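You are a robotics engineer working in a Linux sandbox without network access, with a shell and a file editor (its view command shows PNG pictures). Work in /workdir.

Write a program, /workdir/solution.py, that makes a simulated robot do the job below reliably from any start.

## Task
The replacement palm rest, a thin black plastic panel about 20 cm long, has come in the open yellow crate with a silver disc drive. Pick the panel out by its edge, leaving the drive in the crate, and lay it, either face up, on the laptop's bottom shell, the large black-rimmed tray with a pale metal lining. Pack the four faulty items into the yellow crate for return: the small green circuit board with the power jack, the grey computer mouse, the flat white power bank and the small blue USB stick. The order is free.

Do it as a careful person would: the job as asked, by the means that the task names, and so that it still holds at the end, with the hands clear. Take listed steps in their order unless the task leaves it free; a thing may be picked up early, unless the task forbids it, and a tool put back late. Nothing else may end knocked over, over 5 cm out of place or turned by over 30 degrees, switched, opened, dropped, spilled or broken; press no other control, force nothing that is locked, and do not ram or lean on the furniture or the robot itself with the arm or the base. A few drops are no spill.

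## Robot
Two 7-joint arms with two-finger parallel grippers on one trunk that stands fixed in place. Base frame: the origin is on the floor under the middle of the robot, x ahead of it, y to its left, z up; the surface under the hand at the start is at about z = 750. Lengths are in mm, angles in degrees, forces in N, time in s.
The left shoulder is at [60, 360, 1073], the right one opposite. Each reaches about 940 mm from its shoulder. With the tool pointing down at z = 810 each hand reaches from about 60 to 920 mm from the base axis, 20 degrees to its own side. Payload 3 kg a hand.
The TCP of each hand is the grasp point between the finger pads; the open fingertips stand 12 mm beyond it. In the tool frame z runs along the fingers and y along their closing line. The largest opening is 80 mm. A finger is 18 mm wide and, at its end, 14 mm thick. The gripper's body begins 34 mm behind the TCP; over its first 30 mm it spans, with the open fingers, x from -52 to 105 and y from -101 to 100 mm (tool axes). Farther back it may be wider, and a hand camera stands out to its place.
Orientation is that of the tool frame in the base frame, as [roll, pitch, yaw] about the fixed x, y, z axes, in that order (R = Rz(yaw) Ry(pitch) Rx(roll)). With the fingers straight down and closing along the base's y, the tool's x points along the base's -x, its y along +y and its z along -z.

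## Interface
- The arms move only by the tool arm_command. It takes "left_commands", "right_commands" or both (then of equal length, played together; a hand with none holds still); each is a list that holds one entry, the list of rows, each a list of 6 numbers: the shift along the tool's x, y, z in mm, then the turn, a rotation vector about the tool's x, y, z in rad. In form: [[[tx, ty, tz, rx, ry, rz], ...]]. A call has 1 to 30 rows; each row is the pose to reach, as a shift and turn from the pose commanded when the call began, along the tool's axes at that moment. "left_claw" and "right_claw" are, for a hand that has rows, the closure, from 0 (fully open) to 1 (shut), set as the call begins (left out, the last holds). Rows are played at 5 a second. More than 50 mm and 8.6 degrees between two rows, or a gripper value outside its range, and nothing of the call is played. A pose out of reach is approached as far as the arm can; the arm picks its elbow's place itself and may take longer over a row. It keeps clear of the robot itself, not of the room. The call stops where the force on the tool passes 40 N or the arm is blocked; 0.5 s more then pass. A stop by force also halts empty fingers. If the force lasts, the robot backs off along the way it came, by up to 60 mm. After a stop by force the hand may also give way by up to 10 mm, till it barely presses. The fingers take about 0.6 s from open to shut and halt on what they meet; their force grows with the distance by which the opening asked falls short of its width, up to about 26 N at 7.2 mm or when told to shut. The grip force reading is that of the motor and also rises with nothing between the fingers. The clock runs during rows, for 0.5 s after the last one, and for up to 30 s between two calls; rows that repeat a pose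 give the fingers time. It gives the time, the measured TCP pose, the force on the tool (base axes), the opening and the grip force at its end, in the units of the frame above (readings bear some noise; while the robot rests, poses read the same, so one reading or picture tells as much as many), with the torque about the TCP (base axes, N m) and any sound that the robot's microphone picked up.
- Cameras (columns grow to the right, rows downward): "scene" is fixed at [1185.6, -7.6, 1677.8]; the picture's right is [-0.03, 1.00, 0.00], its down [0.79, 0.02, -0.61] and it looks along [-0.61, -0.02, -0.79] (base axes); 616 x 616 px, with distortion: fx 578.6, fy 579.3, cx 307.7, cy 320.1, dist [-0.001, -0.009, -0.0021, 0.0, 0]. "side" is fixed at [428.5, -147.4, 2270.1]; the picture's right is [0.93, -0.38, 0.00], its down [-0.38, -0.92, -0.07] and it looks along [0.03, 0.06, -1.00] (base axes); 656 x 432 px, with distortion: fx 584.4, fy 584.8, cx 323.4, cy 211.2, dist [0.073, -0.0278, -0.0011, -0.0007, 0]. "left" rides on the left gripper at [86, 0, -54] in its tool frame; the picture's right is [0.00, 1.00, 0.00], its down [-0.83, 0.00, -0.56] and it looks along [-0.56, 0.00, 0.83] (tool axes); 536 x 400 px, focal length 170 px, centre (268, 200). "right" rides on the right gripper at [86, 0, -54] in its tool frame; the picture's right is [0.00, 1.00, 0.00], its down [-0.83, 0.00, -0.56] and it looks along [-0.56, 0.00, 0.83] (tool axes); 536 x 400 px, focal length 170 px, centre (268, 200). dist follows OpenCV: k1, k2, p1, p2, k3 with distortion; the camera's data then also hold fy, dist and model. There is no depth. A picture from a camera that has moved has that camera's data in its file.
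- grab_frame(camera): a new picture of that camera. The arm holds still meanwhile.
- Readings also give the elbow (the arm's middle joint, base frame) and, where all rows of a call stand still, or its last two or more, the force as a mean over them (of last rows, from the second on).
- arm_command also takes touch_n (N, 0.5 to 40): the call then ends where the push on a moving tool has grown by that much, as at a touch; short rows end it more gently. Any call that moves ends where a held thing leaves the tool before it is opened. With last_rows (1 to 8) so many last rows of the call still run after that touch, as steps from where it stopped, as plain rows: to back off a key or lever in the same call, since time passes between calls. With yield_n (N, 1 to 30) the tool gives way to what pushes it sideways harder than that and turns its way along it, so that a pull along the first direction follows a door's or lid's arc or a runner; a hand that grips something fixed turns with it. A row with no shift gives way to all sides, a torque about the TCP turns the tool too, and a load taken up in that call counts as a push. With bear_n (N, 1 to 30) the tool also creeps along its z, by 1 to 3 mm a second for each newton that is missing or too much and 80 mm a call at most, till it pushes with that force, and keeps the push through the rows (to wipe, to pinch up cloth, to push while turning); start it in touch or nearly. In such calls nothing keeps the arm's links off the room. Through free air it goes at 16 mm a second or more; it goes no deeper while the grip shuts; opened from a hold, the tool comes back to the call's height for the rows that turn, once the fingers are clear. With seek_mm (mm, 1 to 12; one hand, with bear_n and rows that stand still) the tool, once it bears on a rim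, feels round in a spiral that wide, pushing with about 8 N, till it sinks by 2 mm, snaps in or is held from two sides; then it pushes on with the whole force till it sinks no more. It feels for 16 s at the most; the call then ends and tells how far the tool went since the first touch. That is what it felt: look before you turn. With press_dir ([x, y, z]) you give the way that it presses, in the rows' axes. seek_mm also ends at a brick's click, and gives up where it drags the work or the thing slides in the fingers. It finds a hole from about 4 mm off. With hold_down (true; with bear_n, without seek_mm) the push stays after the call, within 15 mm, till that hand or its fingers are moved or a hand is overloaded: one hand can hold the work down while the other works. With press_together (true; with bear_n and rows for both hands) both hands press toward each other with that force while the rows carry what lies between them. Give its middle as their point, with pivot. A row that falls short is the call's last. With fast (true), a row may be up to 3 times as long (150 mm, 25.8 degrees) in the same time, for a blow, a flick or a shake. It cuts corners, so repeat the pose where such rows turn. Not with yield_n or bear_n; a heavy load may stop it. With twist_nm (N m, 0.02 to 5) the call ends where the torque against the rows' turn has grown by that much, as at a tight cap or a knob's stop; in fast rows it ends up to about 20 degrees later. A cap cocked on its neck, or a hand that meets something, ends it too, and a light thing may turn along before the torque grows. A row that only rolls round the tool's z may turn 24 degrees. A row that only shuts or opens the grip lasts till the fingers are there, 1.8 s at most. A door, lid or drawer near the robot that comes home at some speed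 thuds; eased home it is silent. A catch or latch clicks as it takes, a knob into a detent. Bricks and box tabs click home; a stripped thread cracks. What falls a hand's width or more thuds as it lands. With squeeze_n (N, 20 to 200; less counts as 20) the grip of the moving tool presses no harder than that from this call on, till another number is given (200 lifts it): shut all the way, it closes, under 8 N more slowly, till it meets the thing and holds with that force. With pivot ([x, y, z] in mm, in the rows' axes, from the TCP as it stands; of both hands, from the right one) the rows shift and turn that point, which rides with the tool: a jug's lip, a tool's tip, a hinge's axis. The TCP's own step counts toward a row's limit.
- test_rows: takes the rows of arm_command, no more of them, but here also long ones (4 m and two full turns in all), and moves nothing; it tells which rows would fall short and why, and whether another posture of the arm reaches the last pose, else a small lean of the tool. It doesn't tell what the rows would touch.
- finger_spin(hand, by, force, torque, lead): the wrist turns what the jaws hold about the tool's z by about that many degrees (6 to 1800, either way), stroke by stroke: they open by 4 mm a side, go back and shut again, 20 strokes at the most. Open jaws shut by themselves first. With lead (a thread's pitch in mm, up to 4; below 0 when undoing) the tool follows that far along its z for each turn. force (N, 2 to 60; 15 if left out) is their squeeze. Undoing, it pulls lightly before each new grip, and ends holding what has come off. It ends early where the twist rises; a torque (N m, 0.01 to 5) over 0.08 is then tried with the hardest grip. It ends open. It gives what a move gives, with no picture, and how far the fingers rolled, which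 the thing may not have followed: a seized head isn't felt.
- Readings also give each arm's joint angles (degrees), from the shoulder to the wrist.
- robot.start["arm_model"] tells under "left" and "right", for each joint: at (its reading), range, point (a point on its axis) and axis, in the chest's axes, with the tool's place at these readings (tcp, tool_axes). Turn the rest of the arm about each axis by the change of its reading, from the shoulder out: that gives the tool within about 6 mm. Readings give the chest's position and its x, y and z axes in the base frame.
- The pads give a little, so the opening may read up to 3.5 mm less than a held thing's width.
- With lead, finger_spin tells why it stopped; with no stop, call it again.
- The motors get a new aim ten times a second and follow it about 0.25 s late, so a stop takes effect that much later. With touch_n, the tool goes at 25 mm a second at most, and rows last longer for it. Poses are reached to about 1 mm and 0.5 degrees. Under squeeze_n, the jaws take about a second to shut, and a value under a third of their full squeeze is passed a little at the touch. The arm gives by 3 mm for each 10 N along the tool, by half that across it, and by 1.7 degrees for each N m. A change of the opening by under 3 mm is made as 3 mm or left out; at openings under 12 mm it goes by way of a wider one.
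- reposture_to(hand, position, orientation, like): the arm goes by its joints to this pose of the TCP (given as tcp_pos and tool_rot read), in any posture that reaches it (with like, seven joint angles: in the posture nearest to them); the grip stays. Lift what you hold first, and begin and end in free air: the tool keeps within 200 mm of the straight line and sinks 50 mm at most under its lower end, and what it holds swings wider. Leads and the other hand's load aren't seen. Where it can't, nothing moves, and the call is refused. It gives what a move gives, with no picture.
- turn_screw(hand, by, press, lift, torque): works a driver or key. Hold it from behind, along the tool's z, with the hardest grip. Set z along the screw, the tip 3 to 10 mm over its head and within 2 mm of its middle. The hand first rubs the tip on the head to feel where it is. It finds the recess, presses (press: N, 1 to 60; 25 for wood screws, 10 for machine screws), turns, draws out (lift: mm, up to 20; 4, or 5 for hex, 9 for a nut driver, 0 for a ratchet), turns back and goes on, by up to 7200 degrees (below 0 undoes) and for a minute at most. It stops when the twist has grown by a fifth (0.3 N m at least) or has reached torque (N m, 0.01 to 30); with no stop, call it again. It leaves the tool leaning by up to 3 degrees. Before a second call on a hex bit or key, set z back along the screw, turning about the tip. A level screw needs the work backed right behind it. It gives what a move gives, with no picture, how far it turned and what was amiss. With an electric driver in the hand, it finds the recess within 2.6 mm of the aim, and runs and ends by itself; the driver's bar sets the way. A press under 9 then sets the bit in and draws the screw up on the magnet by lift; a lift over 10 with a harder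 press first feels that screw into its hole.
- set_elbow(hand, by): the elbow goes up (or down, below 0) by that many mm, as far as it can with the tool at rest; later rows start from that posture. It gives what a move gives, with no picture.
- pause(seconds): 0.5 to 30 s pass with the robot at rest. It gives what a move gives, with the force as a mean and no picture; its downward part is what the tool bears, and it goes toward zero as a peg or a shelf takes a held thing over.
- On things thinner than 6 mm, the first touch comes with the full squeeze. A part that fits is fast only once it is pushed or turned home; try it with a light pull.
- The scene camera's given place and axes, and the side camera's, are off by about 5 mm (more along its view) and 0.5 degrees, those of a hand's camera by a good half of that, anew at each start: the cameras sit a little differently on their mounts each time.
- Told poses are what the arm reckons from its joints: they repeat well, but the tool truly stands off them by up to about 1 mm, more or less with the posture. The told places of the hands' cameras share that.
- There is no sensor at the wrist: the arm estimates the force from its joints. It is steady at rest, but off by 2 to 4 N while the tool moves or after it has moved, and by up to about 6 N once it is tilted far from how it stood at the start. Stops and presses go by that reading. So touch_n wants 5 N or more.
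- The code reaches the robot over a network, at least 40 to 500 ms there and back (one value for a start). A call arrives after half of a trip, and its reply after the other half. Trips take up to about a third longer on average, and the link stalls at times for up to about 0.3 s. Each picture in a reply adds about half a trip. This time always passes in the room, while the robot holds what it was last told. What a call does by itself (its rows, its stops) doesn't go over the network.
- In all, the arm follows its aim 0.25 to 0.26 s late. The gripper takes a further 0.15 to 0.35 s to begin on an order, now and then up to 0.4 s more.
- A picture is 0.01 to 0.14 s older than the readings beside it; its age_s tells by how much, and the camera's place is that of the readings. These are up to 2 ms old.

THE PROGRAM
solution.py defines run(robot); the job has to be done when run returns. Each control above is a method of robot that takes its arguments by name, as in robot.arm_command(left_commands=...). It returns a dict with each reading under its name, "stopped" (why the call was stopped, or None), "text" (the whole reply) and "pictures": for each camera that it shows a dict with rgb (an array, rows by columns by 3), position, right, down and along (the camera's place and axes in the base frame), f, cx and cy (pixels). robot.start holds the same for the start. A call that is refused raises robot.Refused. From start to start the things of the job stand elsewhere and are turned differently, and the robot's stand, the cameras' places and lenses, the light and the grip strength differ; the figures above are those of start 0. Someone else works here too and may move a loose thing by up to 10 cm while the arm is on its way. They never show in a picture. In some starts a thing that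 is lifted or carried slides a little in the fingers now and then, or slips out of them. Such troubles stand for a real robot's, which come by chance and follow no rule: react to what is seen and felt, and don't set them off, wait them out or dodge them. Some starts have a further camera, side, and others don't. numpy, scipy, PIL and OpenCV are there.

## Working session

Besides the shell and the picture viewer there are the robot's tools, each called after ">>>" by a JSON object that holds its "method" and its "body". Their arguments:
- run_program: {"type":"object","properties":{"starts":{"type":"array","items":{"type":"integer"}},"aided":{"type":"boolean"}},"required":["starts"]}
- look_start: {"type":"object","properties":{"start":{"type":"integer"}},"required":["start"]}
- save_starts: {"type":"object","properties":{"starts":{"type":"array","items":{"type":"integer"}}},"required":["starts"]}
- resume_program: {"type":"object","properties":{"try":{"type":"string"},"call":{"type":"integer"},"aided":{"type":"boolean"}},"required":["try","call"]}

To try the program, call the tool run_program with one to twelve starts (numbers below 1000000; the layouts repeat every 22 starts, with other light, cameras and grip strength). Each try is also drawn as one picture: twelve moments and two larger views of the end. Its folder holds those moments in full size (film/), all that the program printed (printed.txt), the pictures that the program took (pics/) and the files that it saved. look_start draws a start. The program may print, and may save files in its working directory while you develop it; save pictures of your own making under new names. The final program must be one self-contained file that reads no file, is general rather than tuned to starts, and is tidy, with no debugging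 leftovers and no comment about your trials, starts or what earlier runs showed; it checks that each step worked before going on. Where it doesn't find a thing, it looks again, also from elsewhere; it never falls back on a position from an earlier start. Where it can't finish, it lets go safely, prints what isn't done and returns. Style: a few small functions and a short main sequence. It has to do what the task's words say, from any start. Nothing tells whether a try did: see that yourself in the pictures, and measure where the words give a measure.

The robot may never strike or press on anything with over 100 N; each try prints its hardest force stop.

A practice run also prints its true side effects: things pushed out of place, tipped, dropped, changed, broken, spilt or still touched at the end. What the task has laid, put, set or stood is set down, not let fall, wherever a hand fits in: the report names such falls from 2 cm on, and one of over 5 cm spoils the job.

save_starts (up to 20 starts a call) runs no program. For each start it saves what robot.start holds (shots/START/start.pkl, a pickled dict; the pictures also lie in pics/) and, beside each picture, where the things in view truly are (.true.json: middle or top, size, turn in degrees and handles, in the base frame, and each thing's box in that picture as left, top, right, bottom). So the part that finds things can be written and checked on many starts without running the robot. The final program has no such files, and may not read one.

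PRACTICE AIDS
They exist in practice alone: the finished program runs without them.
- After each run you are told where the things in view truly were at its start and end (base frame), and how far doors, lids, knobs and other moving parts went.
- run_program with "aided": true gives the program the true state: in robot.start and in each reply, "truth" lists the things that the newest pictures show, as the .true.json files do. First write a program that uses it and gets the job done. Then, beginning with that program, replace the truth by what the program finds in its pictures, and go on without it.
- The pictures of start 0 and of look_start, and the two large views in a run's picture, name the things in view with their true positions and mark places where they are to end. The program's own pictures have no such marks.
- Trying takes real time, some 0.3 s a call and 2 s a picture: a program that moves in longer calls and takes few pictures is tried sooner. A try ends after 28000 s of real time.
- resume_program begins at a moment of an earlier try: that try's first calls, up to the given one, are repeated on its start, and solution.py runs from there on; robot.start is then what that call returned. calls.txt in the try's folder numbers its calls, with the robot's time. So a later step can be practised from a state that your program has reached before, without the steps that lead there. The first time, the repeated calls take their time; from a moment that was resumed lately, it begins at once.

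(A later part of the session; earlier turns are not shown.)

```bash
cd /workdir; cat src/b_view.py src/c_find.py src/d_flat.py
```

```text
# ---------------------------------------------------------------- pictures

def edge_of(profile):
    """Where a row of brightness values falls most steeply, to a fraction of a pixel."""
    fall = -np.diff(ndimage.gaussian_filter1d(profile, 0.7))
    i = np.argmax(fall[1:-1]) + 1
    return i + 0.5 + 0.5 * (fall[i - 1] - fall[i + 1]) / min(fall[i - 1] - 2 * fall[i] + fall[i + 1], -1e-6)


def camera_mount(pictures):
    """How a hand's camera sits off its told place, from where it shows the open fingers' black pads."""
    grey = np.max([picture['rgb'] for picture in pictures], 0).mean(2)
    inner, top = [], []
    for half in (grey[:, 267::-1], grey[:, 268:]):
        column = 45 + int(edge_of(half[255:266, 45:85].mean(0)))
        top.append(228 + edge_of(half[228:266, column + 8:column + 18].mean(1)))
        inner.append(45.5 + edge_of(half[round(top[-1]) + 11:round(top[-1]) + 17, 45:85].mean(0)))
    forward = 106 * (1 - 64.2 / np.mean(inner))
    mount = np.array([(inner[0] - inner[1]) * (106 - forward) / 340,
                      28.5 - (np.mean(top) - 199.5) * (97 - forward) / 170, forward, 0, 0, (top[0] - top[1]) / 3])
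    return mount if np.all(abs(mount) < [10, 10, 18, 1, 1, 1.2]) else np.zeros(6)


class View:
    """A picture from a hand camera, with its place and its colours relative to the white bench mat."""

    def __init__(self, picture, mount):
        self.focal, self.centre = picture['f'], np.array([picture['cx'], picture['cy']]) - 0.5
        axes = np.column_stack([picture[k] for k in ('right', 'down', 'along')])
        self.pose = pose(picture['position'], axes) @ nudge(mount)
        self.eye = self.pose[:3, 3]
        rgb = np.asarray(picture['rgb'], np.float32)
        self.clear = np.ones(rgb.shape[:2], np.float32)
        self.clear[314:] = self.clear[238:, 140:212] = self.clear[238:, 324:396] = 0
        self.clear[270:, 70:212] = self.clear[270:, 324:466] = 0
        flat = (grid(*map(np.arange, rgb.shape[:2]))[..., ::-1] - self.centre) / self.focal
        self.rays = np.dstack([flat, np.ones(rgb.shape[:2])]) @ self.pose[:3, :3].T
        self.ground = self.eye + self.rays * (TABLE - self.eye[2]) / np.minimum(self.rays[..., 2:], -1e-3)
        on_bench = (abs(self.ground[..., 0] - 650) < 450) & (abs(self.ground[..., 1]) < 600) & (self.clear > 0)
        pale = rgb[on_bench & (rgb.min(2) > 0.7 * rgb.max(2))]
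        low, high = np.percentile(pale.sum(1), [60, 92])
        self.rgb = rgb / pale[(pale.sum(1) >= low) & (pale.sum(1) <= high)].mean(0)
        self.hue, self.sat, self.light = cv2.split(cv2.cvtColor(cv2.GaussianBlur(self.rgb, None, 0.6), cv2.COLOR_RGB2HSV))
        self.yellow = (abs(self.hue - 45) < 9) & (self.sat > 0.4) & (self.light > 0.15)
        self.dark = (self.light < 0.42) & (self.sat * self.light < 0.08)
        self.grey = (self.light < 0.85) & (self.sat < 0.2) | self.dark
        rimmed = ndimage.binary_fill_holes(cv2.morphologyEx(self.dark.astype(np.uint8), cv2.MORPH_CLOSE, np.ones((13, 13))))
        self.framed = rimmed & (self.sat < 0.2) | self.dark

    def project(self, points):
        local = (points - self.eye) @ self.pose[:3, :3]
        return self.centre + self.focal * local[..., :2] / np.maximum(local[..., 2:], 1e-3)

    def sample(self, image, points):
        pixels = np.clip(self.project(points), -9, 9999).astype(np.float32)
        rows = pixels.reshape(len(pixels), -1, 2)
        values = cv2.remap(np.asarray(image, np.float32), rows, None, cv2.INTER_LINEAR)
        return values.reshape(pixels.shape[:-1] + image.shape[2:])


# ---------------------------------------------------------------- finding the crate and the panel

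# Crate axes: x across, y toward the back wall, origin under its middle on the bench.
CRATE_X, CRATE_Y, CRATE_RIM, CRATE_FRONT, CRATE_FLOOR = 75.0, 117.5, 125.0, 66.0, 4.0
CRATE_CORNERS = np.vstack([grid([-71.5, 71.5], [-115, 115], [0]).reshape(-1, 3),
                           grid([-73.5, 73.5], [-116.3, 116.3], [CRATE_RIM]).reshape(-1, 3)])
# Panel axes: origin in the middle of the plain face; the other face has lips along -x and +y.
PANEL_X, PANEL_Y, PANEL_THICK, PANEL_LIP = 88.5, 101.3, 9.0, 13.0
PANEL_OUTLINE = np.array([[PANEL_X, -PANEL_Y], [PANEL_X, PANEL_Y], [-46, PANEL_Y], [-PANEL_X, 70], [-PANEL_X, -PANEL_Y]])
PANEL_CORNERS = np.vstack([np.c_[PANEL_OUTLINE, [0] * 5], np.c_[PANEL_OUTLINE, [PANEL_THICK] + [PANEL_LIP] * 4]])
PANEL_LIP_EDGES = np.array([[[85, 94.5, 12], [-45, 94.5, 12]], [[-77.5, 30, 12], [-77.5, -100, 12]]])


def border(start, end, outward, count, width=0):
    """Points along an edge, each with the way out of the body and the width of a strip of other colour inside it."""
    return np.c_[np.linspace(start, end, count), np.tile([*unit(np.array(outward, float)), width], (count, 1))]


def crate_depth(crate, view):
    """For each pixel, the depth at which its ray first meets a wall of the crate."""
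    start, rays = apply(inv(crate), view.eye), view.rays @ crate[:3, :3]
    depth = np.full(rays.shape[:2], 1e4)
    for axis, place, top in ((0, -CRATE_X, CRATE_RIM), (0, CRATE_X, CRATE_RIM), (1, CRATE_Y, CRATE_RIM), (1, -CRATE_Y, CRATE_FRONT)):
        far = (place - start[axis]) / (rays[..., axis] + 1e-9)
        hit = start + far[..., None] * rays
        meets = (far > 0) & (abs(hit[..., 1 - axis]) < (CRATE_Y, CRATE_X)[axis]) & (abs(hit[..., 2] - top / 2) < top / 2)
        depth = np.where(meets, np.minimum(far, depth), depth)
    return depth


def border_scores(views, layers, borders, places, turns, reach):
    """For many poses, how well a body's colour lies just inside its borders and the background just outside."""
    axes = turns.as_matrix().transpose(0, 2, 1)
    inner, outer = (places[:, None] + (borders[:, :3] + borders[:, 3:6] * step) @ axes for step in (-reach - borders[:, 6:], reach))
    scores = 0
    for view, layer in zip(views, layers):
        body, _, gap, depth = view.sample(layer, inner).transpose(2, 0, 1)
        seen = (inner - view.eye) @ view.pose[:3, 2] < depth
        scores = scores + (seen * (body * view.sample(layer[..., 1], outer) - gap)).mean(1) / len(views)
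    lowest = (places[:, 2:] + axes[..., 2] @ borders[:, :3].T).min(1)
    return scores - 0.01 * np.maximum(TABLE - 2 - lowest, 0)


def likely_poses(views, layers, borders, places, turns, spread, tribes=6, start=1.0):
    """Breed the best of many guessed poses, in several tribes; gives each tribe's best, the very best first."""
    random, layers = np.random.default_rng(0), [np.float32(layer) for layer in layers]
    for scale in np.geomspace(start, 0.12, int(12 * start)):
        scores = border_scores(views, layers, borders, places, turns, 2 + 22 * scale).reshape(tribes, -1)
        best = np.argsort(-scores)[:, :int(5 + 20 * scale)] + np.arange(tribes)[:, None] * scores.shape[1]
        found = [pose(places[i], turns[i].as_matrix()) for i in best[np.argsort(-scores.max(1)), 0]]
        parents = best[:, np.arange(250) % best.shape[1]].ravel()
        steps = random.normal(size=(tribes, 250, 6)) * spread * scale
        steps[:, :best.shape[1]] = 0
        steps = steps.reshape(-1, 6)
        places, turns = places[parents] + steps[:, :3], Rotation.from_rotvec(steps[:, 3:], degrees=True) * turns[parents]
    return found


def silhouette(view, corners):
    """The edges that bound a convex body in a view, as pairs of corners."""
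    hull = cv2.convexHull(view.project(corners).astype(np.float32), returnPoints=False)[:, 0]
    return np.c_[hull, np.roll(hull, -1)]


def edge_steps(view, image, ends, reach):
    """Along straight edges: points, their normals in the picture, and how far off and how strongly the image changes."""
    share = (np.arange(14)[:, None] + 0.5) / 14
    points = (ends[:, :1] * (1 - share) + ends[:, 1:] * share).reshape(-1, 3)
    side = np.repeat(view.project(ends[:, 1]) - view.project(ends[:, 0]), 14, 0)
    normals = unit(side @ [[0, -1], [1, 0]] + 1e-9)
    steps = np.arange(-reach - 1, reach + 1.1, 0.25)
    probes = (view.project(points)[:, None] + steps[:, None] * normals[:, None]).astype(np.float32)
    values = cv2.remap(image, probes, None, cv2.INTER_LINEAR)
    change = norm(values[:, 8:, 1:] - values[:, :-8, 1:], axis=2)
    peak = np.maximum(change - 0.7 * change.max(1, keepdims=True), 0) + 1e-9
    strength = np.clip(change.max(1) / 0.2 - 0.3, 0, 1) * (values[..., 0].min(1) > 0.9)
    return points, normals, peak @ steps[4:-4] / peak.sum(1), strength * np.minimum(norm(side, axis=1) / 70, 1)


def fit_edges(views, images, depths, edges, T, free):
    """Move a body until its edges lie on those in the images; gives the pose and how much edge then fits per view."""
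    moves = np.eye(6)[free]
    for reach in (4, 3, 2, 2, 1.5, 1.5):
        slopes, gaps, weights, nudged = [], [], [], [T @ nudge(move) @ inv(T) for move in moves]
        for view, image, depth in zip(views, images, depths):
            points, normals, gap, strength = edge_steps(view, image, apply(T, edges(view, T)), reach)
            shifts = view.project(np.array([apply(N, points) for N in nudged])) - view.project(points)
            slopes.append((shifts * normals).sum(2).T)
            gaps.append(gap)
            weights.append(strength * ((points - view.eye) @ view.pose[:3, 2] < view.sample(depth, points)))
        slope, gap, weight = map(np.concatenate, (slopes, gaps, weights))
        weight = weight / (1 + (gap / reach) ** 2) ** 2
        T = T @ nudge(np.linalg.solve(slope.T * weight @ slope + 0.05 * np.eye(len(free)), slope.T * weight @ gap) @ moves)
    return T, weight.sum() / len(views)


def crate_edges(view, T):
    ends = CRATE_CORNERS[silhouette(view, apply(T, CRATE_CORNERS))]
    in_front = np.all(ends[..., 1] < 0, 1)
    ends[in_front & np.all(ends[..., 2] > 0, 1)] *= [0.8, 1, CRATE_FRONT / CRATE_RIM]
    return ends[~in_front | np.any(ends[..., 2] > 0, 1)]


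def panel_edges(view, T):
    ends = PANEL_CORNERS[silhouette(view, apply(T, PANEL_CORNERS))]
    facing = unit(apply(inv(T), view.eye))[2] > 0.4
    return np.vstack([ends, PANEL_LIP_EDGES]) if facing else ends


def fit_crate(views, guess):
    images = [np.dstack([view.clear, 1.5 * np.clip((view.rgb[..., 1] - view.rgb[..., 2]) / view.light.clip(0.1), 0, 0.6)]) for view in views]
    depths = [1e4 * cv2.erode(np.float32(~view.framed), np.ones((5, 5))) for view in views]
    return fit_edges(views, images, depths, crate_edges, guess, [0, 1, 5])


def find_crate(views):
    """The pose and support of the open box whose outline parts yellow from the background in all views."""
    borders = [border([-50, 116, 125], [50, 116, 125], Y + Z, 6), border([-50, 115, 0], [50, 115, 0], Y - Z, 4),
               border([-50, -115, 66], [50, -115, 66], Z - Y, 6)]
    for s in (-1, 1):
        borders += [border([73 * s, -95, 125], [73 * s, 95, 125], s * X + Z, 9), border([72 * s, -95, 0], [72 * s, 95, 0], s * X - Z, 5),
                    border([72 * s, 115, 25], [72 * s, 115, 100], s * X + Y, 3), border([72 * s, -115, 20], [72 * s, -115, 55], s * X - Y, 2)]
    layers = [np.dstack([view.yellow, ~(view.yellow | view.dark), 0.3 * ~(view.yellow | view.framed), 1e4 * view.clear]) * view.clear[..., None] for view in views]
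    random = np.random.default_rng(0)
    places = random.uniform([200, -400, TABLE], [750, 400, TABLE], (9000, 3))
    turns = Rotation.from_euler('z', random.uniform(0, 360, 9000), degrees=True)
    guesses = likely_poses(views, layers, np.vstack(borders), places, turns, [14, 14, 0, 0, 0, 10])
    return max((fit_crate(views, guess @ spin(Z, half)) for guess in guesses[:3] for half in (0, 180)), key=lambda fit: fit[1])


def resting_poses(crate, count):
    """Random poses of the panel: lying on the crate's rim, or standing on an edge and leaning on a wall."""
    random = np.random.default_rng(0)
    flat = random.random(count) < 0.15
    tilt, quarter = np.where(flat, 0, random.uniform(35, 90, count)), random.integers(4, size=count)
    yaw = np.where(flat, random.uniform(0, 360, count), 90 * random.integers(4, size=count) + random.normal(0, 12, count))
    turns = Rotation.from_euler('ZXZ', np.c_[yaw, tilt, 90 * quarter], degrees=True)
    turns = turns * Rotation.from_euler('x', 180 * random.integers(2, size=count), degrees=True)
    height = np.where(flat, CRATE_RIM + 2, np.where(quarter % 2, PANEL_X, PANEL_Y) * np.sin(np.radians(tilt)) + 4)
    places = np.c_[random.uniform(-140, 140, count), random.uniform(-160, 160, count), height]
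    return apply(crate, places), Rotation.from_matrix(crate[:3, :3]) * turns


def find_panel(views, crate):
    """The pose and support of the thin plate whose outline parts black from the background in all views."""
    borders = np.vstack([border([88, -82, 5], [88, 82, 5], X, 9), border([-70, -101, 5], [70, -101, 5], -Y, 8),
                         border([-40, 101, 5], [70, 101, 5], Y, 7, 7), border([-88, -82, 5], [-88, 60, 5], -X, 8, 10),
                         border([-75, 80, 5], [-58, 92, 5], Y - X, 2, 8)])
    depths = [np.float32(crate_depth(crate, view)) for view in views]
    layers = [np.dstack([0.4 * view.framed + 0.6 * view.dark, ~view.framed, 0.5 * ~(view.framed | view.grey), depth]) * view.clear[..., None]
              for view, depth in zip(views, depths)]
    guesses = likely_poses(views, layers, borders, *resting_poses(crate, 18000), [8, 8, 6, 5, 5, 7])
    images = [np.dstack([view.clear, np.sqrt(view.rgb)]) for view in views]

    def merit(fit):
        lowest = apply(fit[0], PANEL_CORNERS)[:, 2].min() - TABLE
        return fit[1] - 0.7 * np.clip(min(abs(lowest - 2), abs(lowest - CRATE_RIM)) - 5, 0, 15)

    fits = [fit_edges(views, images, depths, panel_edges, guess, range(6)) for guess in guesses]
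    for _ in range(2):
        best = max(fits, key=merit)[0]
        twins = np.array([best @ pose(5 * Z) @ spin(Z, yaw) @ spin(X, flip) @ pose(-5 * Z) for yaw in (0, 90, 180, 270) for flip in (0, 180)])
        bred = likely_poses(views, layers, borders, twins[:, :3, 3], Rotation.from_matrix(twins[:, :3, :3]), [6, 6, 6, 3, 3, 3], 8, 0.5)
        fits += [fit_edges(views, images, depths, panel_edges, guess, range(6)) for guess in [*twins, *bred]]
    panel, support = max(fits, key=merit)
    middle = apply(panel, 4.5 * Z)
    if abs(panel[2, 2]) > 0.996 and abs(middle[2] - TABLE - CRATE_RIM - 4.5) < 7:
        level = Rotation.align_vectors([np.sign(panel[2, 2]) * Z], [panel[:3, 2]])[0].as_matrix() @ panel[:3, :3]
        panel = pose([*middle[:2], TABLE + CRATE_RIM + 4.5], level) @ pose(-4.5 * Z)
    return panel, support


# ---------------------------------------------------------------- finding flat things

@dataclass(frozen=True)
class Shape:
    """A thing as seen from above: a rounded rectangle (x along its length) at some level, and its colour."""
    name: str
    length: float
    width: float
    height: float
    radius: float
    level: float
    sure: float
    colour: object
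    plug: float = 0

    def solid(self, place):
        reach = self.length / 2 + self.plug
        return block([-reach, -self.width / 2, 0], [reach, self.width / 2, self.height], place)


STICK = Shape('USB stick', 46, 18, 9, 3, 8, 0.47, lambda v: (abs(v.hue - 222) < 20) & (v.sat > 0.18), plug=12)
BOARD = Shape('circuit board', 60, 40, 15, 2, 11, 0.35, lambda v: (abs(v.hue - 145) < 35) & (v.sat > 0.18))
BANK = Shape('power bank', 140, 68, 16, 9, 12, 0.7, lambda v: (v.sat < 0.07) * np.clip(v.light * 4 - 2.2, 0, 1))
MOUSE = Shape('mouse', 110, 60, 38, 28, 16, 0.33, lambda v: (abs(v.hue - 205) < 40) & (abs(v.sat - 0.08) < 0.06) & (abs(v.light - 0.66) < 0.24))
SHELL = Shape('shell', 335, 235, 35, 4, 33, 0.4, lambda v: (v.sat < 0.25) & (v.light < 0.9) & (v.dark | (abs(v.hue - 65) < 30) & (v.sat > 0.05)))
DRIVE = Shape('drive', 128, 126, 13, 1, 13, 0.3, lambda v: ~v.dark & ~v.yellow)
PALM_REST = Shape('panel', 202, 177, 9, 6, 9, 0.4, lambda v: (v.light < 0.7) & (v.sat * v.light < 0.08) & (ndimage.gaussian_filter(v.rgb @ [0, 1, -1], 1) < 0.015))
ITEMS = (STICK, BOARD, BANK, MOUSE)
ON_ITS_SIDE = {STICK: replace(STICK, width=9, height=18, level=14), MOUSE: replace(MOUSE, width=34, height=62, radius=16, level=30)}


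def plane_maps(views, shape, cells):
    """On a plane's cells: edge directions (as doubled angles, so that their sign drops out) and the shape's colour."""
    sums, weight, size = 0, 1e-3, norm(cells[1, 0] - cells[0, 0])
    for view in views:
        rgb = cv2.GaussianBlur(view.sample(np.sqrt(view.rgb), cells), None, max(1.5 / size, 0.6))
        down, across = np.gradient(rgb, size, axis=(0, 1))
        doubled = np.dstack([(down ** 2 - across ** 2).sum(2), 2 * (down * across).sum(2)])
        power = (down ** 2 + across ** 2).sum(2)
        clear = cv2.erode(view.sample(view.clear, cells), np.ones((5, 5)))
        rays = cells - view.eye
        trust = clear * (abs(unit(rays) @ unit(np.cross(cells[1, 0] - cells[0, 0], cells[0, 1] - cells[0, 0]))) * 400 / norm(rays, axis=2)) ** 3
        faint = 0.002 if shape is BANK else 0.012
        sums = sums + trust[..., None] * np.dstack([doubled / (power + faint ** 2)[..., None], view.sample(shape.colour(view), cells)])
        weight = weight + trust
    return np.float32(sums / weight[..., None])


def templates(shape, angle, size):
    """The shape, turned by angle, on cells of the given size: its outline's doubled normals, and its area."""
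    half = int(np.hypot(shape.length, shape.width) / 2 / size) + 3
    local = size * grid(*[np.arange(-half, half + 1)] * 2) @ turn(Z, angle)[:2, :2]
    beyond = abs(local) - [shape.length / 2 - shape.radius, shape.width / 2 - shape.radius]
    distance = norm(beyond.clip(0), axis=2) + beyond.max(2).clip(None, 0) - shape.radius
    down, across = np.gradient(distance, size)
    line, area = np.exp(-0.5 * (distance / max(0.6 * size, 1.2)) ** 2), distance < -2
    return np.float32(np.dstack([down ** 2 - across ** 2, 2 * down * across]) * (line / line.sum())[..., None]), np.float32(area / area.sum())


def match_shape(views, shape, plane, span, size, angles, allowed=None):
    """The best place for the shape within span of a plane's origin; gives its pose on the plane and a score up to 1."""
    margin = int(np.hypot(shape.length, shape.width) / 2 / size) + 3
    axes = [size * np.arange(-int(half / size) - margin, int(half / size) + margin + 1) for half in span]
    cells = grid(*axes, [0])[:, :, 0]
    maps = plane_maps(views, shape, apply(plane, cells + shape.level * Z))
    cells, best = cells[margin:-margin, margin:-margin], (None, -1)
    mask = 1 if allowed is None else allowed(apply(plane, cells))
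    for angle in angles:
        line, area = templates(shape, angle, size)
        edge = cv2.matchTemplate(np.ascontiguousarray(maps[..., :2]), line, cv2.TM_CCORR)
        score = mask * edge.clip(0) * cv2.matchTemplate(np.ascontiguousarray(maps[..., 2]), area, cv2.TM_CCORR).clip(0, 0.8) / 0.8
        if score.max() > best[1]:
            best = plane @ pose(cells[np.unravel_index(score.argmax(), score.shape)], turn(Z, angle)), score.max()
    return best


def find_shape(views, shape, plane, span, allowed=None, angles=range(0, 180, 5)):
    rough, _ = match_shape(views, shape, plane, span, 2.0 if shape.length < 100 else 3.0, angles, allowed)
    return match_shape(views, shape, rough, (8, 8), 1.0, np.arange(-5, 5.1, 1))


def find_lying(views, shape, plane, span, allowed=None):
    """The likeliest place of a thing that lies flat or on its side; with the score and the shape that it has there."""
    lies = [shape, ON_ITS_SIDE[shape]] if shape in ON_ITS_SIDE else [shape]
    find = find_flat_panel if shape is PALM_REST else find_shape
    return max(((*find(views, lie, plane, span, allowed), lie) for lie in lies), key=lambda found: found[1])


def find_flat_panel(views, shape, plane, span, allowed):
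    """The best place near a plane's origin, on the bench or on the shell, for a black frame with a window; and its score."""
    best, around = (None, -1), 3 * grid(*[np.arange(-50, 51)] * 2)
    cells = grid(*[np.arange(-half - 150, half + 151, 3) for half in span], [0])[:, :, 0]
    for floor in (plane, shift(z=29) @ plane):
        black = np.ascontiguousarray(plane_maps(views, shape, apply(floor, cells + shape.level * Z))[..., 2])
        places = cells[50:-50, 50:-50]
        for angle in range(0, 180, 3):
            local = abs(around @ turn(Z, angle)[:2, :2])
            window, hole, plate, edge, margin = (np.all(local < half, 2) for half in ([21, 28], [27, 35], [96, 83], [102, 89], [114, 101]))
            within, frame, outside = (cv2.matchTemplate(black, np.float32(part / part.sum()), cv2.TM_CCORR) for part in (window, plate & ~hole, margin & ~edge))
            score = allowed(apply(floor, places)) * frame ** 3 * (1 - 0.5 * within) * (1 - 0.5 * outside)
            if score.max() > best[1]:
                best = floor @ pose(places[np.unravel_index(score.argmax(), score.shape)], turn(Z, angle)), score.max()
    return best
```

```bash
cd /workdir; cat dev/hook.py dev/expB.py; dev/lg 024_start48 | head -90; ls runs/024_start48 runs/024_start48/film
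```

```text
# ======== development hook
import time as _time, pickle as _pickle, traceback as _tb
np.set_printoptions(precision=1, suppress=True, linewidth=200)
_L = open('log.txt', 'w'); _T0 = _time.time(); _S = {'truth': {}, 'n': 0, 'time': 0, 'pic': 0}
def log(*a): print('%6.1f %4.0f #%d' % (_S['time'], _time.time() - _T0, _S['n']), *a, file=_L, flush=True)
def _p(T): return np.r_[T[:3, 3], Rotation.from_matrix(T[:3, :3]).as_euler('xyz', degrees=True)]
_N = {'USB stick': 'usb stick', 'circuit board': 'power jack board', 'power bank': 'power bank', 'mouse': 'computer mouse', 'shell': 'laptop bottom shell', 'drive': 'disc drive'}
def _tr(n):
    t = _S['truth'].get(n); return t and (t['centre'], t.get('yaw'), t.get('tilt'))
def _inhand(o, h):
    T = pose(np.array(o[h + '_tcp_pos']), Rotation.from_euler('xyz', o[h + '_tool_rot'], degrees=True).as_matrix())
    if o[h + '_finger_force'] < 8 or o[h + '_gripper_width'] < 3: _S[h] = None; return
    c = [(norm(np.subtract(t['centre'], T[:3, 3])), t) for t in o.get('truth', []) if t['name'] in ('palm rest', 'usb stick', 'power jack board', 'power bank', 'computer mouse')]
    if not c: return
    t = min(c, key=lambda x: x[0])[1]; r = apply(inv(T), t['centre'])
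    if _S.get(h) is None or norm(r - _S[h]) > 2.5: log('      INHAND', t['name'], r, 'tilt', t['tilt']); _S[h] = r
class _Rob:
    def __init__(s, r): s.r = r; s.start = r.start; s.Refused = r.Refused; s.see(r.start)
    def see(s, o):
        for t in o.get('truth', []) or []:
            old = _S['truth'].get(t['name'])
            if old and 'centre' in t and norm(np.subtract(old['centre'], t['centre'])) > 2.5 and (t['centre'][2] < 905 or 'drive' in t['name']): log('      truth moved', t['name'], old['centre'], '->', t['centre'], t.get('yaw'), t.get('tilt'))
            if old and 'drive' in t['name'] and abs(old.get('now', 0) - t.get('now', 0)) > 0.3: log('      TRAY', t['name'], t['now'])
            _S['truth'][t['name']] = t
    def __getattr__(s, name):
        def f(**k):
            try: o = getattr(s.r, name)(**k)
            except s.r.Refused as e: log('    REFUSED', name, str(e)[:200]); raise
            _S['n'] += 1; _S['time'] = o.get('time', _S['time']); s.see(o)
            h = k.get('hand') or ('left' if 'left_commands' in k else 'right')
            if name in ('arm_command', 'reposture_to'):
                log('     ', name[:3], h[0], len(k.get(h + '_commands', [[]])[0]), np.array(o[h + '_tcp_pos']), np.array(o[h + '_tool_rot']).round(), 'w', o[h + '_gripper_width'], 'F', o[h + '_contact_force'], 'q', np.array(o[h + '_joint angles']).round().astype(int), 'like %s' % np.round(k['like']) if 'like' in k else '', o['stopped'] or '')
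                _inhand(o, h)
            elif name == 'grab_frame': _S['pic'] += 1
            else: log('     ', name, k)
            return o
        return f
def _wrap(name, show):
    g = globals(); f = g[name]
    def w(*a, **k):
        r = f(*a, **k); log(name, show(a, r)); return r
    g[name] = w
_wrap('find_crate', lambda a, r: (_p(r[0]), round(r[1], 1), _tr('parts bin')))
_wrap('find_panel', lambda a, r: (_p(r[0] @ shift(z=6.5)), round(r[1], 1), _tr('palm rest')))
_wrap('find_shape', lambda a, r: (a[1].name, _p(r[0])[[0, 1, 2, 5]], round(float(r[1]), 2), _tr(_N.get(a[1].name, 'palm rest')), 'pic', _S['pic']))
_wrap('find_flat_panel', lambda a, r: (_p(r[0])[[0, 1, 2, 5]], round(float(r[1]), 2), _tr('palm rest'), 'pic', _S['pic']))
_wrap('see_packed', lambda a, r: (a[2].name, r))
_wrap('take_panel', lambda a, r: (r[1][:2, 3], r[1][:2, 2]))
_wrap('pick', lambda a, r: (r[0].name, a[2].width, offset(a[1].places[a[2]] @ DOWN, r[0].pose)))
_wrap('camera_mount', lambda a, r: r)
_wrap('best_ways', lambda a, r: (len(a[1]), len(r), r and (round(r[0][0], 1), round(float(a[2][r[0][1]]), 1), r[0][2].name, r[0][3] is not None)))
_fc = fit_crate
def fit_crate(v, g):
    r = _fc(v, g)
    if len(v) == 1: log('fit_crate', offset(g, r[0]), round(r[1], 1), _p(r[0])[[0, 1, 5]], _tr('parts bin'))
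    return r
_print = print
def print(*a, **k):
    if 'file' not in k: log('PRINT', *a)
    _print(*a, **k)
_run = run
def run(robot):
    try: _run(_Rob(robot))
    except Exception: log(_tb.format_exc()); _print(_tb.format_exc()[-600:])
    _print('sim %.0f s, real %.0f s' % (_S['time'], _time.time() - _T0))

_DROP = {456: ('take', 0.15), 465: ('take', 0.6), 478: ('take', 0.95), 375: ('travel', 0.3), 436: ('travel', 0.55), 285: ('take', 0.7), 328: ('travel', 0.5), 489: ('travel', 0.75), 405: ('take', 0.35), 337: ('travel', 0.45)}
_follow = Arm.follow
def _f(self, keys, step=35, angle=7, **o):
    d = _S.get('drop')
    if d and self.claw == 0 and 5 < self.width < 16 and (step == 13 if d[0] == 'take' else step == 35 and norm((keys[-1] - self.pose)[:2, 3]) > 100):
        path = path_through([self.pose, *keys], step, angle)[1:]; _S['drop'] = None
        _follow(self, path[:max(int(len(path) * d[1]), 1)], step + 1, angle + 1); log('DROPPING', d, _tr('palm rest'))
        self.grip(80); self.grip(80); log('DROPPED', _tr('palm rest'), _tr('disc drive'))
        raise Slip('dropped on purpose')
    _follow(self, keys, step, angle, **o)
Arm.follow = _f
def _run(robot):
    arms, scene = [Arm(robot, 'left'), Arm(robot, 'right')], Scene()
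    arms[0].other, arms[1].other = arms[::-1]
    survey(arms, scene)
    _S['drop'] = _DROP[round(_tr('computer mouse')[0][0])]
    print('laid', attempt(move_panel, arms, scene))
    attempt(check_drive, arms, scene)
 0.0 0 #0 best_ways (25, 23, ((0.2), 0, 'left', False))
 1.3 1 #1 arm r 3 [ 581.7 -171.9 1240. ] [ 180. 0. -180.] w 80.0 F [2, -0.4, -0.8] q [15 -1 5 95 0 86 20] 
 4.8 5 #2 arm r 14 [ 329.2 -569.6 1240.1] [ 180. 0. -180.] w 80.0 F [0.6, 1.7, 0.1] q [ -1 -44 -24 129 -16 92 -20] 
 5.7 5 #3 arm l 1 [ 510.7 302.6 1110. ] [-180. 0. -180.] w 80.0 F [1.2, 1.6, -1.8] q [ 2 -18 4 132 1 66 6] 
 7.4 7 #4 arm l 5 [ 452.9 329.5 1110.9] [-180. -28. 180.] w 80.0 F [2.2, 0.3, -0.7] q [ 1 -10 2 122 2 96 3] 
 7.4 7 #5 best_ways (25, 24, ((0.2), 0, 'left', False))
 10.9 11 #6 arm l 8 [ 616.3 149.9 1038.7] [180. -6. 165.] w 80.0 F [2.6, 1.3, -0.4] q [ 11 13 11 105 -2 68 7] 
 10.9 12 #7 best_ways (25, 24, ((0.1), 0, 'left', False))
 13.1 14 #8 arm l 2 [ 616.3 148.7 1078. ] [180. -6. 165.] w 80.0 F [-0.9, 0.3, -1.6] q [ 11 12 11 101 -2 74 7] 
 15.3 16 #9 arm l 7 [ 416. 59.3 1077.8] [180. -20. 150.] w 80.0 F [1, -0.3, -0.2] q [ 19 -2 20 117 3 85 8] 
 15.3 16 #10 camera_mount [ 2.8 -0.2 2. 0. 0. -0.4]
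 15.3 16 #10 best_ways (25, 23, ((0.2), 0, 'right', False))
 17.5 18 #11 arm l 5 [ 416.8 60.8 1240.1] [180. -20. 150.] w 80.0 F [0.4, -0.5, -1] q [ 19 -3 19 94 4 108 8] 
 21.2 22 #12 arm l 15 [ 328.3 569.4 1238. ] [-180. -0. -180.] w 80.0 F [2.2, 0.1, 0.1] q [ -4 -43 -22 129 -15 92 -21] 
 24.5 26 #13 arm r 9 [ 454. -332.1 1108.7] [-180. -28. 180.] w 80.0 F [0.7, -0.5, -0.2] q [ 9 -10 -6 122 1 96 4] 
 24.5 27 #14 best_ways (25, 24, ((0.2), 0, 'right', False))
 27.1 30 #15 arm r 8 [ 616.1 -147.8 1041.9] [-180. -6. -165.] w 80.0 F [-0.6, -0.5, 0.3] q [ 18 13 3 105 0 68 6] 
 27.1 31 #16 best_ways (25, 24, ((0.1), 0, 'right', False))
 29.4 33 #17 arm r 2 [ 616.3 -146.8 1077.8] [-180. -6. -165.] w 80.0 F [0.4, 0.2, 1.1] q [ 18 12 3 102 0 73 6] 
 31.5 34 #18 arm r 7 [ 414.9 -61.1 1077.5] [-180. -20. -150.] w 80.0 F [1.3, -0.2, 0.5] q [ 26 -3 12 118 3 84 8] 
 31.5 36 #19 camera_mount [ 3.3 1. -0.8 0. 0. 0.2]
 31.5 38 #19 find_crate (([ 442.9, -77.4, 750. , 0. , 0. , -163.2]), (19.5), ([440, -77, 812], -163, 0))
 31.5 40 #19 find_shape ('shell', ([735., -15., 750., 90.]), 0.69, ([731, -17, 775], 90, 0), 'pic', 6)
 31.5 42 #19 find_shape ('USB stick', ([347., 242., 750., -1.]), 0.77, ([352, 243, 754], -1, 0), 'pic', 6)
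 31.5 43 #19 find_shape ('circuit board', ([409.2, 141.4, 750. , 132. ]), 0.82, ([407, 142, 757], 132, 0), 'pic', 6)
 31.5 44 #19 find_shape ('power bank', ([307. , 482.7, 750. , 77. ]), 0.98, ([305, 483, 757], 167, 0), 'pic', 6)
 31.5 44 #19 find_shape ('mouse', ([ 377.1, -289.9, 750. , 85. ]), 0.5, ([375, -288, 769], -5, 0), 'pic', 6)
 31.5 45 #19 find_shape ('drive', ([ 337.1, -283.4, 750. , -90.2]), 0.35, ([356, -58, 890], -173, 0), 'pic', 6)
 31.5 45 #19 best_ways (25, 23, ((0.2), 0, 'right', False))
 40.3 52 #20 arm r 6 [ 389.3 -67.9 1075.3] [180. -10. 170.] w 80.0 F [1.3, 0.6, 0.3] q [ 24 -15 14 133 12 69 42] 
 40.3 53 #21 best_ways (25, 24, ((0.3), 0, 'right', False))
 41.6 54 #22 arm r 1 [ 389.3 -67.8 1081.1] [180. -10. 170.] w 80.0 F [1.5, 0.3, -2.1] q [ 24 -16 14 133 12 70 42] 
 44.0 57 #23 arm r 9 [ 443.2 -76.5 1081.4] [ 180. -24. -130.] w 80.0 F [0.6, 0, 0.3] q [ 26 2 13 112 -5 90 -10] 
 44.0 58 #24 best_ways (25, 21, ((0.4), 0, 'right', False))
 46.8 60 #25 arm r 8 [ 451.5 -181.2 1077.9] [-180. 0. -85.] w 80.0 F [0.9, 0, 0.4] q [ 26 -21 -2 140 -1 61 -70] 
 46.8 61 #26 best_ways (25, 23, ((0.5), 0, 'left', False))
 48.9 64 #27 arm r 5 [ 451.8 -181.7 1240.4] [-180. 0. -85.] w 80.0 F [1.7, -0.1, 0.2] q [ 26 -23 -1 118 -1 85 -70] 
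 52.4 67 #28 arm r 14 [ 330.1 -569.3 1240. ] [180. 0. 180.] w 80.0 F [0.8, 1.1, 0.2] q [-11 -41 -18 129 -11 91 -25] 
 57.1 74 #29 arm l 20 [ 385.2 -86.9 1072.6] [ 180. -10. -170.] w 80.0 F [2, 1.1, -1.3] q [ 14 5 38 113 6 68 60] 
 57.1 75 #30 best_ways (25, 24, ((0.3), 0, 'left', False))
 58.4 76 #31 arm l 1 [ 385.4 -86.3 1080.5] [ 180. -10. -170.] w 80.0 F [0.2, 0.4, -2] q [ 14 4 38 112 6 69 60] 
 60.9 78 #32 arm l 9 [ 444.3 -78.4 1081.5] [-180. -24. 130.] w 80.0 F [0.7, 0.8, -0.1] q [ 18 27 40 83 -14 100 9] 
 60.9 79 #33 best_ways (25, 24, ((0.4), 0, 'left', False))
 63.7 82 #34 arm l 8 [ 452.1 27.2 1078.2] [180. 0. 85.] w 80.0 F [1.9, -2.1, -0.4] q [ 0 -8 39 125 6 61 -59] 
 63.7 86 #35 find_crate (([ 442.1, -76.8, 750. , 0. , 0. , -163.1]), (24.5), ([440, -77, 812], -163, 0))
 63.7 90 #35 find_panel (([360.8, -50.3, 881.5, 0. , 0. , -0.2]), (60.5), ([360, -50, 881], 180, 0))
 63.7 91 #35 find_shape ('drive', ([357.7, -58.3, 884. , 6.8]), 0.95, ([356, -58, 890], -173, 0), 'pic', 12)
 63.7 111 #35 best_ways (1318, 20, ((40.0), 19, 'left', True))
 83.7 123 #36 arm l 4 [ 451.8 27.3 1189.6] [179. 0. 85.] w 80.0 F [1.6, -1.1, -0.7] q [ 1 -12 36 112 7 77 -60] 
 86.9 126 #37 rep l 0 [ 244.4 2.8 1189.9] [ 90. 0. 100.] w 80.0 F [1.8, 0.2, -1.4] q [ 80 -22 14 147 -78 97 36] like [ 74. -15. 20. 149. -77. 96. 46.] 
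 88.0 127 #38 arm l 2 [ 244.5 3.4 1120. ] [ 90. 0. 100.] w 80.0 F [0.4, 0.2, 0.4] q [ 79 -14 16 149 -78 97 46] 
 90.3 128 #39 arm l 6 [ 244.4 3.6 1119.7] [ 90. 0. 100.] w 32.1 F [1.1, -0.5, 0.8] q [ 79 -14 16 149 -78 97 46] 
 92.4 131 #40 arm l 7 [243.8 2.6 909.5] [ 90. 0. 100.] w 32.1 F [1.7, 0, 1.4] q [ 80 21 13 144 -79 98 75] 
 95.9 134 #41 arm l 9 [283.6 10.3 879.4] [ 90. 0. 100.] w 32.1 F [-0.7, 0, 0.4] q [ 77 25 10 143 -85 95 79] 
 98.4 140 #42 arm l 6 [283.4 10.2 879.4] [ 90. 0. 100.] w 8.9 F [-0.6, 0.1, 0.7] q [ 77 25 10 143 -85 95 79] 
 98.4 140 #42 INHAND palm rest [-72.4 1.6 65.2] tilt 0
 103.3 150 #43 truth moved palm rest [360, -50, 881] -> [417, -84, 876] -163.0 16
 103.3 150 #43 truth moved disc drive [356, -58, 890] -> [418, -92, 885] -156.0 16
 103.3 150 #43 arm l 21 [328.8 -48.3 895.9] [106. -3. 116.] w 8.9 F [0.5, -0.5, -2.2] q [ 69 25 10 126 -71 87 61] 
 108.4 164 #44 truth moved palm rest [417, -84, 876] -> [429, -80, 840] -162.0 64
 108.4 164 #44 truth moved disc drive [418, -92, 885] -> [447, -79, 824] -162.0 64
 108.4 164 #44 arm l 21 [376.8 -33.4 907.9] [153. -9. 112.] w 8.9 F [1.3, 0.4, -3.6] q [ 48 10 11 132 -42 49 19] 
 113.0 176 #45 truth moved disc drive [447, -79, 824] -> [408, -90, 967] -158.0 80
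 113.0 176 #45 arm l 20 [ 363.3 -37.4 1063.9] [170. -10. 108.] w 8.9 F [1.5, -0.2, -4.7] q [ 42 -4 14 123 -12 68 -10] 
 113.0 176 #45 take_panel (([-77.5, 60. ]), ([1. , 0.2]))
 113.0 177 #45 best_ways (48, 9, ((4.6), 3, 'left', False))
 114.4 180 #46 truth moved disc drive [408, -90, 967] -> [408, -91, 1003] -157.0 80
 114.4 180 #46 arm l 2 [ 363.6 -37.9 1099.7] [170. -10. 108.] w 8.9 F [0.6, 1.3, -4] q [ 42 -6 14 120 -12 73 -12] 
 115.9 183 #47 truth moved disc drive [408, -91, 1003] -> [586, -21, 818] 42.0 155
 115.9 183 #47 arm l 4 [ 452.9 -19.9 1099.9] [-174. -2. 126.] w 8.9 F [0.3, 0.5, -2.1] q [ 35 0 7 113 6 69 -14] 
 115.9 183 #47 DROPPING ('travel', 0.3) ([489, -79, 1032], 85, 96)
 118.6 188 #48 truth moved palm rest [489, -79, 1032] -> [409, -78, 845] 125.0 42
 118.6 188 #48 truth moved disc drive [586, -21, 818] -> [585, -22, 783] 40.0 163
 118.6 188 #48 arm l 6 [ 453. -19.6 1099.4] [-174. -2. 126.] w 79.6 F [0.5, 0.7, -1] q [ 35 0 7 113 6 70 -14] 
 120.5 190 #49 arm l 6 [ 453. -19.6 1099.4] [-174. -2. 126.] w 79.6 F [0.5, 0.9, -1.1] q [ 35 0 7 113 6 70 -14] 
 120.5 190 #49 DROPPED ([409, -78, 845], 125, 42) ([585, -22, 783], 40, 163)
 123.2 193 #50 arm l 10 [ 675.3 67.7 1100. ] [-129. -6. 172.] w 79.6 F [0.9, -0.7, -2.5] q [ 17 23 -5 91 55 76 -11] 
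 124.9 195 #51 arm l 5 [675.3 66.7 926.8] [-130. -6. 172.] w 79.6 F [0.9, 0.8, -1.8] q [ 16 35 -2 96 60 65 -26] 
 127.6 198 #52 arm l 7 [674.3 66.6 878. ] [-130. -7. 172.] w 79.6 F [2, 1.6, -2.5] q [ 16 40 -1 95 62 63 -29] 
 129.5 201 #53 arm l 6 [674.3 66.7 878.1] [-130. -7. 172.] w 79.6 F [2, 1.7, -3.1] q [ 16 40 -1 95 62 63 -29] 
 133.1 205 #54 arm l 15 [684.3 111.8 830.1] [-145. 0. 180.] w 79.6 F [0.1, -0.7, -1.4] q [ 22 39 -7 102 59 45 -28] 
 134.8 207 #55 arm l 5 [ 686.2 112. 1000.8] [-145. -0. -180.] w 79.6 F [0.4, 1.3, -2.4] q [ 24 23 -10 102 47 56 -13] 
 134.8 207 #55 best_ways (25, 15, ((6.3), 6, 'left', False))
 137.5 210 #56 arm l 6 [ 667.2 -14.1 1003.5] [-180. -10. 180.] w 79.6 F [1.3, 0, -2.5] q [ 41 41 -16 68 16 81 24] 
 137.5 211 #57 find_flat_panel (([817., -56., 750., 99.]), 0.07, ([409, -78, 845], 125, 42), 'pic', 13)
 137.5 211 #57 best_ways (25, 24, ((0.5), 0, 'right', False))
 140.8 215 #58 arm l 8 [ 590.7 31.8 1241.2] [-180. -10. -180.] w 79.6 F [0.5, 0.4, -2.4] q [ 41 22 -16 62 11 105 28] 
 145.9 222 #59 arm l 18 [ 330.4 568.2 1239.8] [180. -0. 180.] w 79.6 F [0.8, 0, -1.1] q [ 24 -54 -36 127 -29 100 -4] 
 150.0 225 #60 arm r 17 [ 655.2 -150.9 1007. ] [-180. -20. 180.] w 80.0 F [2.2, -0.5, 0.5] q [11 30 9 83 2 86 19] 
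 150.0 226 #61 find_flat_panel (([ 837., -155., 750., 24.]), 0.12, ([409, -78, 845], 125, 42), 'pic', 14)
runs/024_start48:
calls.txt
film
film.png
log.txt
pics
printed.txt
solution.py

runs/024_start48/film:
00_0s.png
01_18s.png
02_40s.png
03_64s.png
04_96s.png
05_120s.png
06_146s.png
07_180s.png
08_215s.png
09_272s.png
10_327s.png
11_369s.png
```

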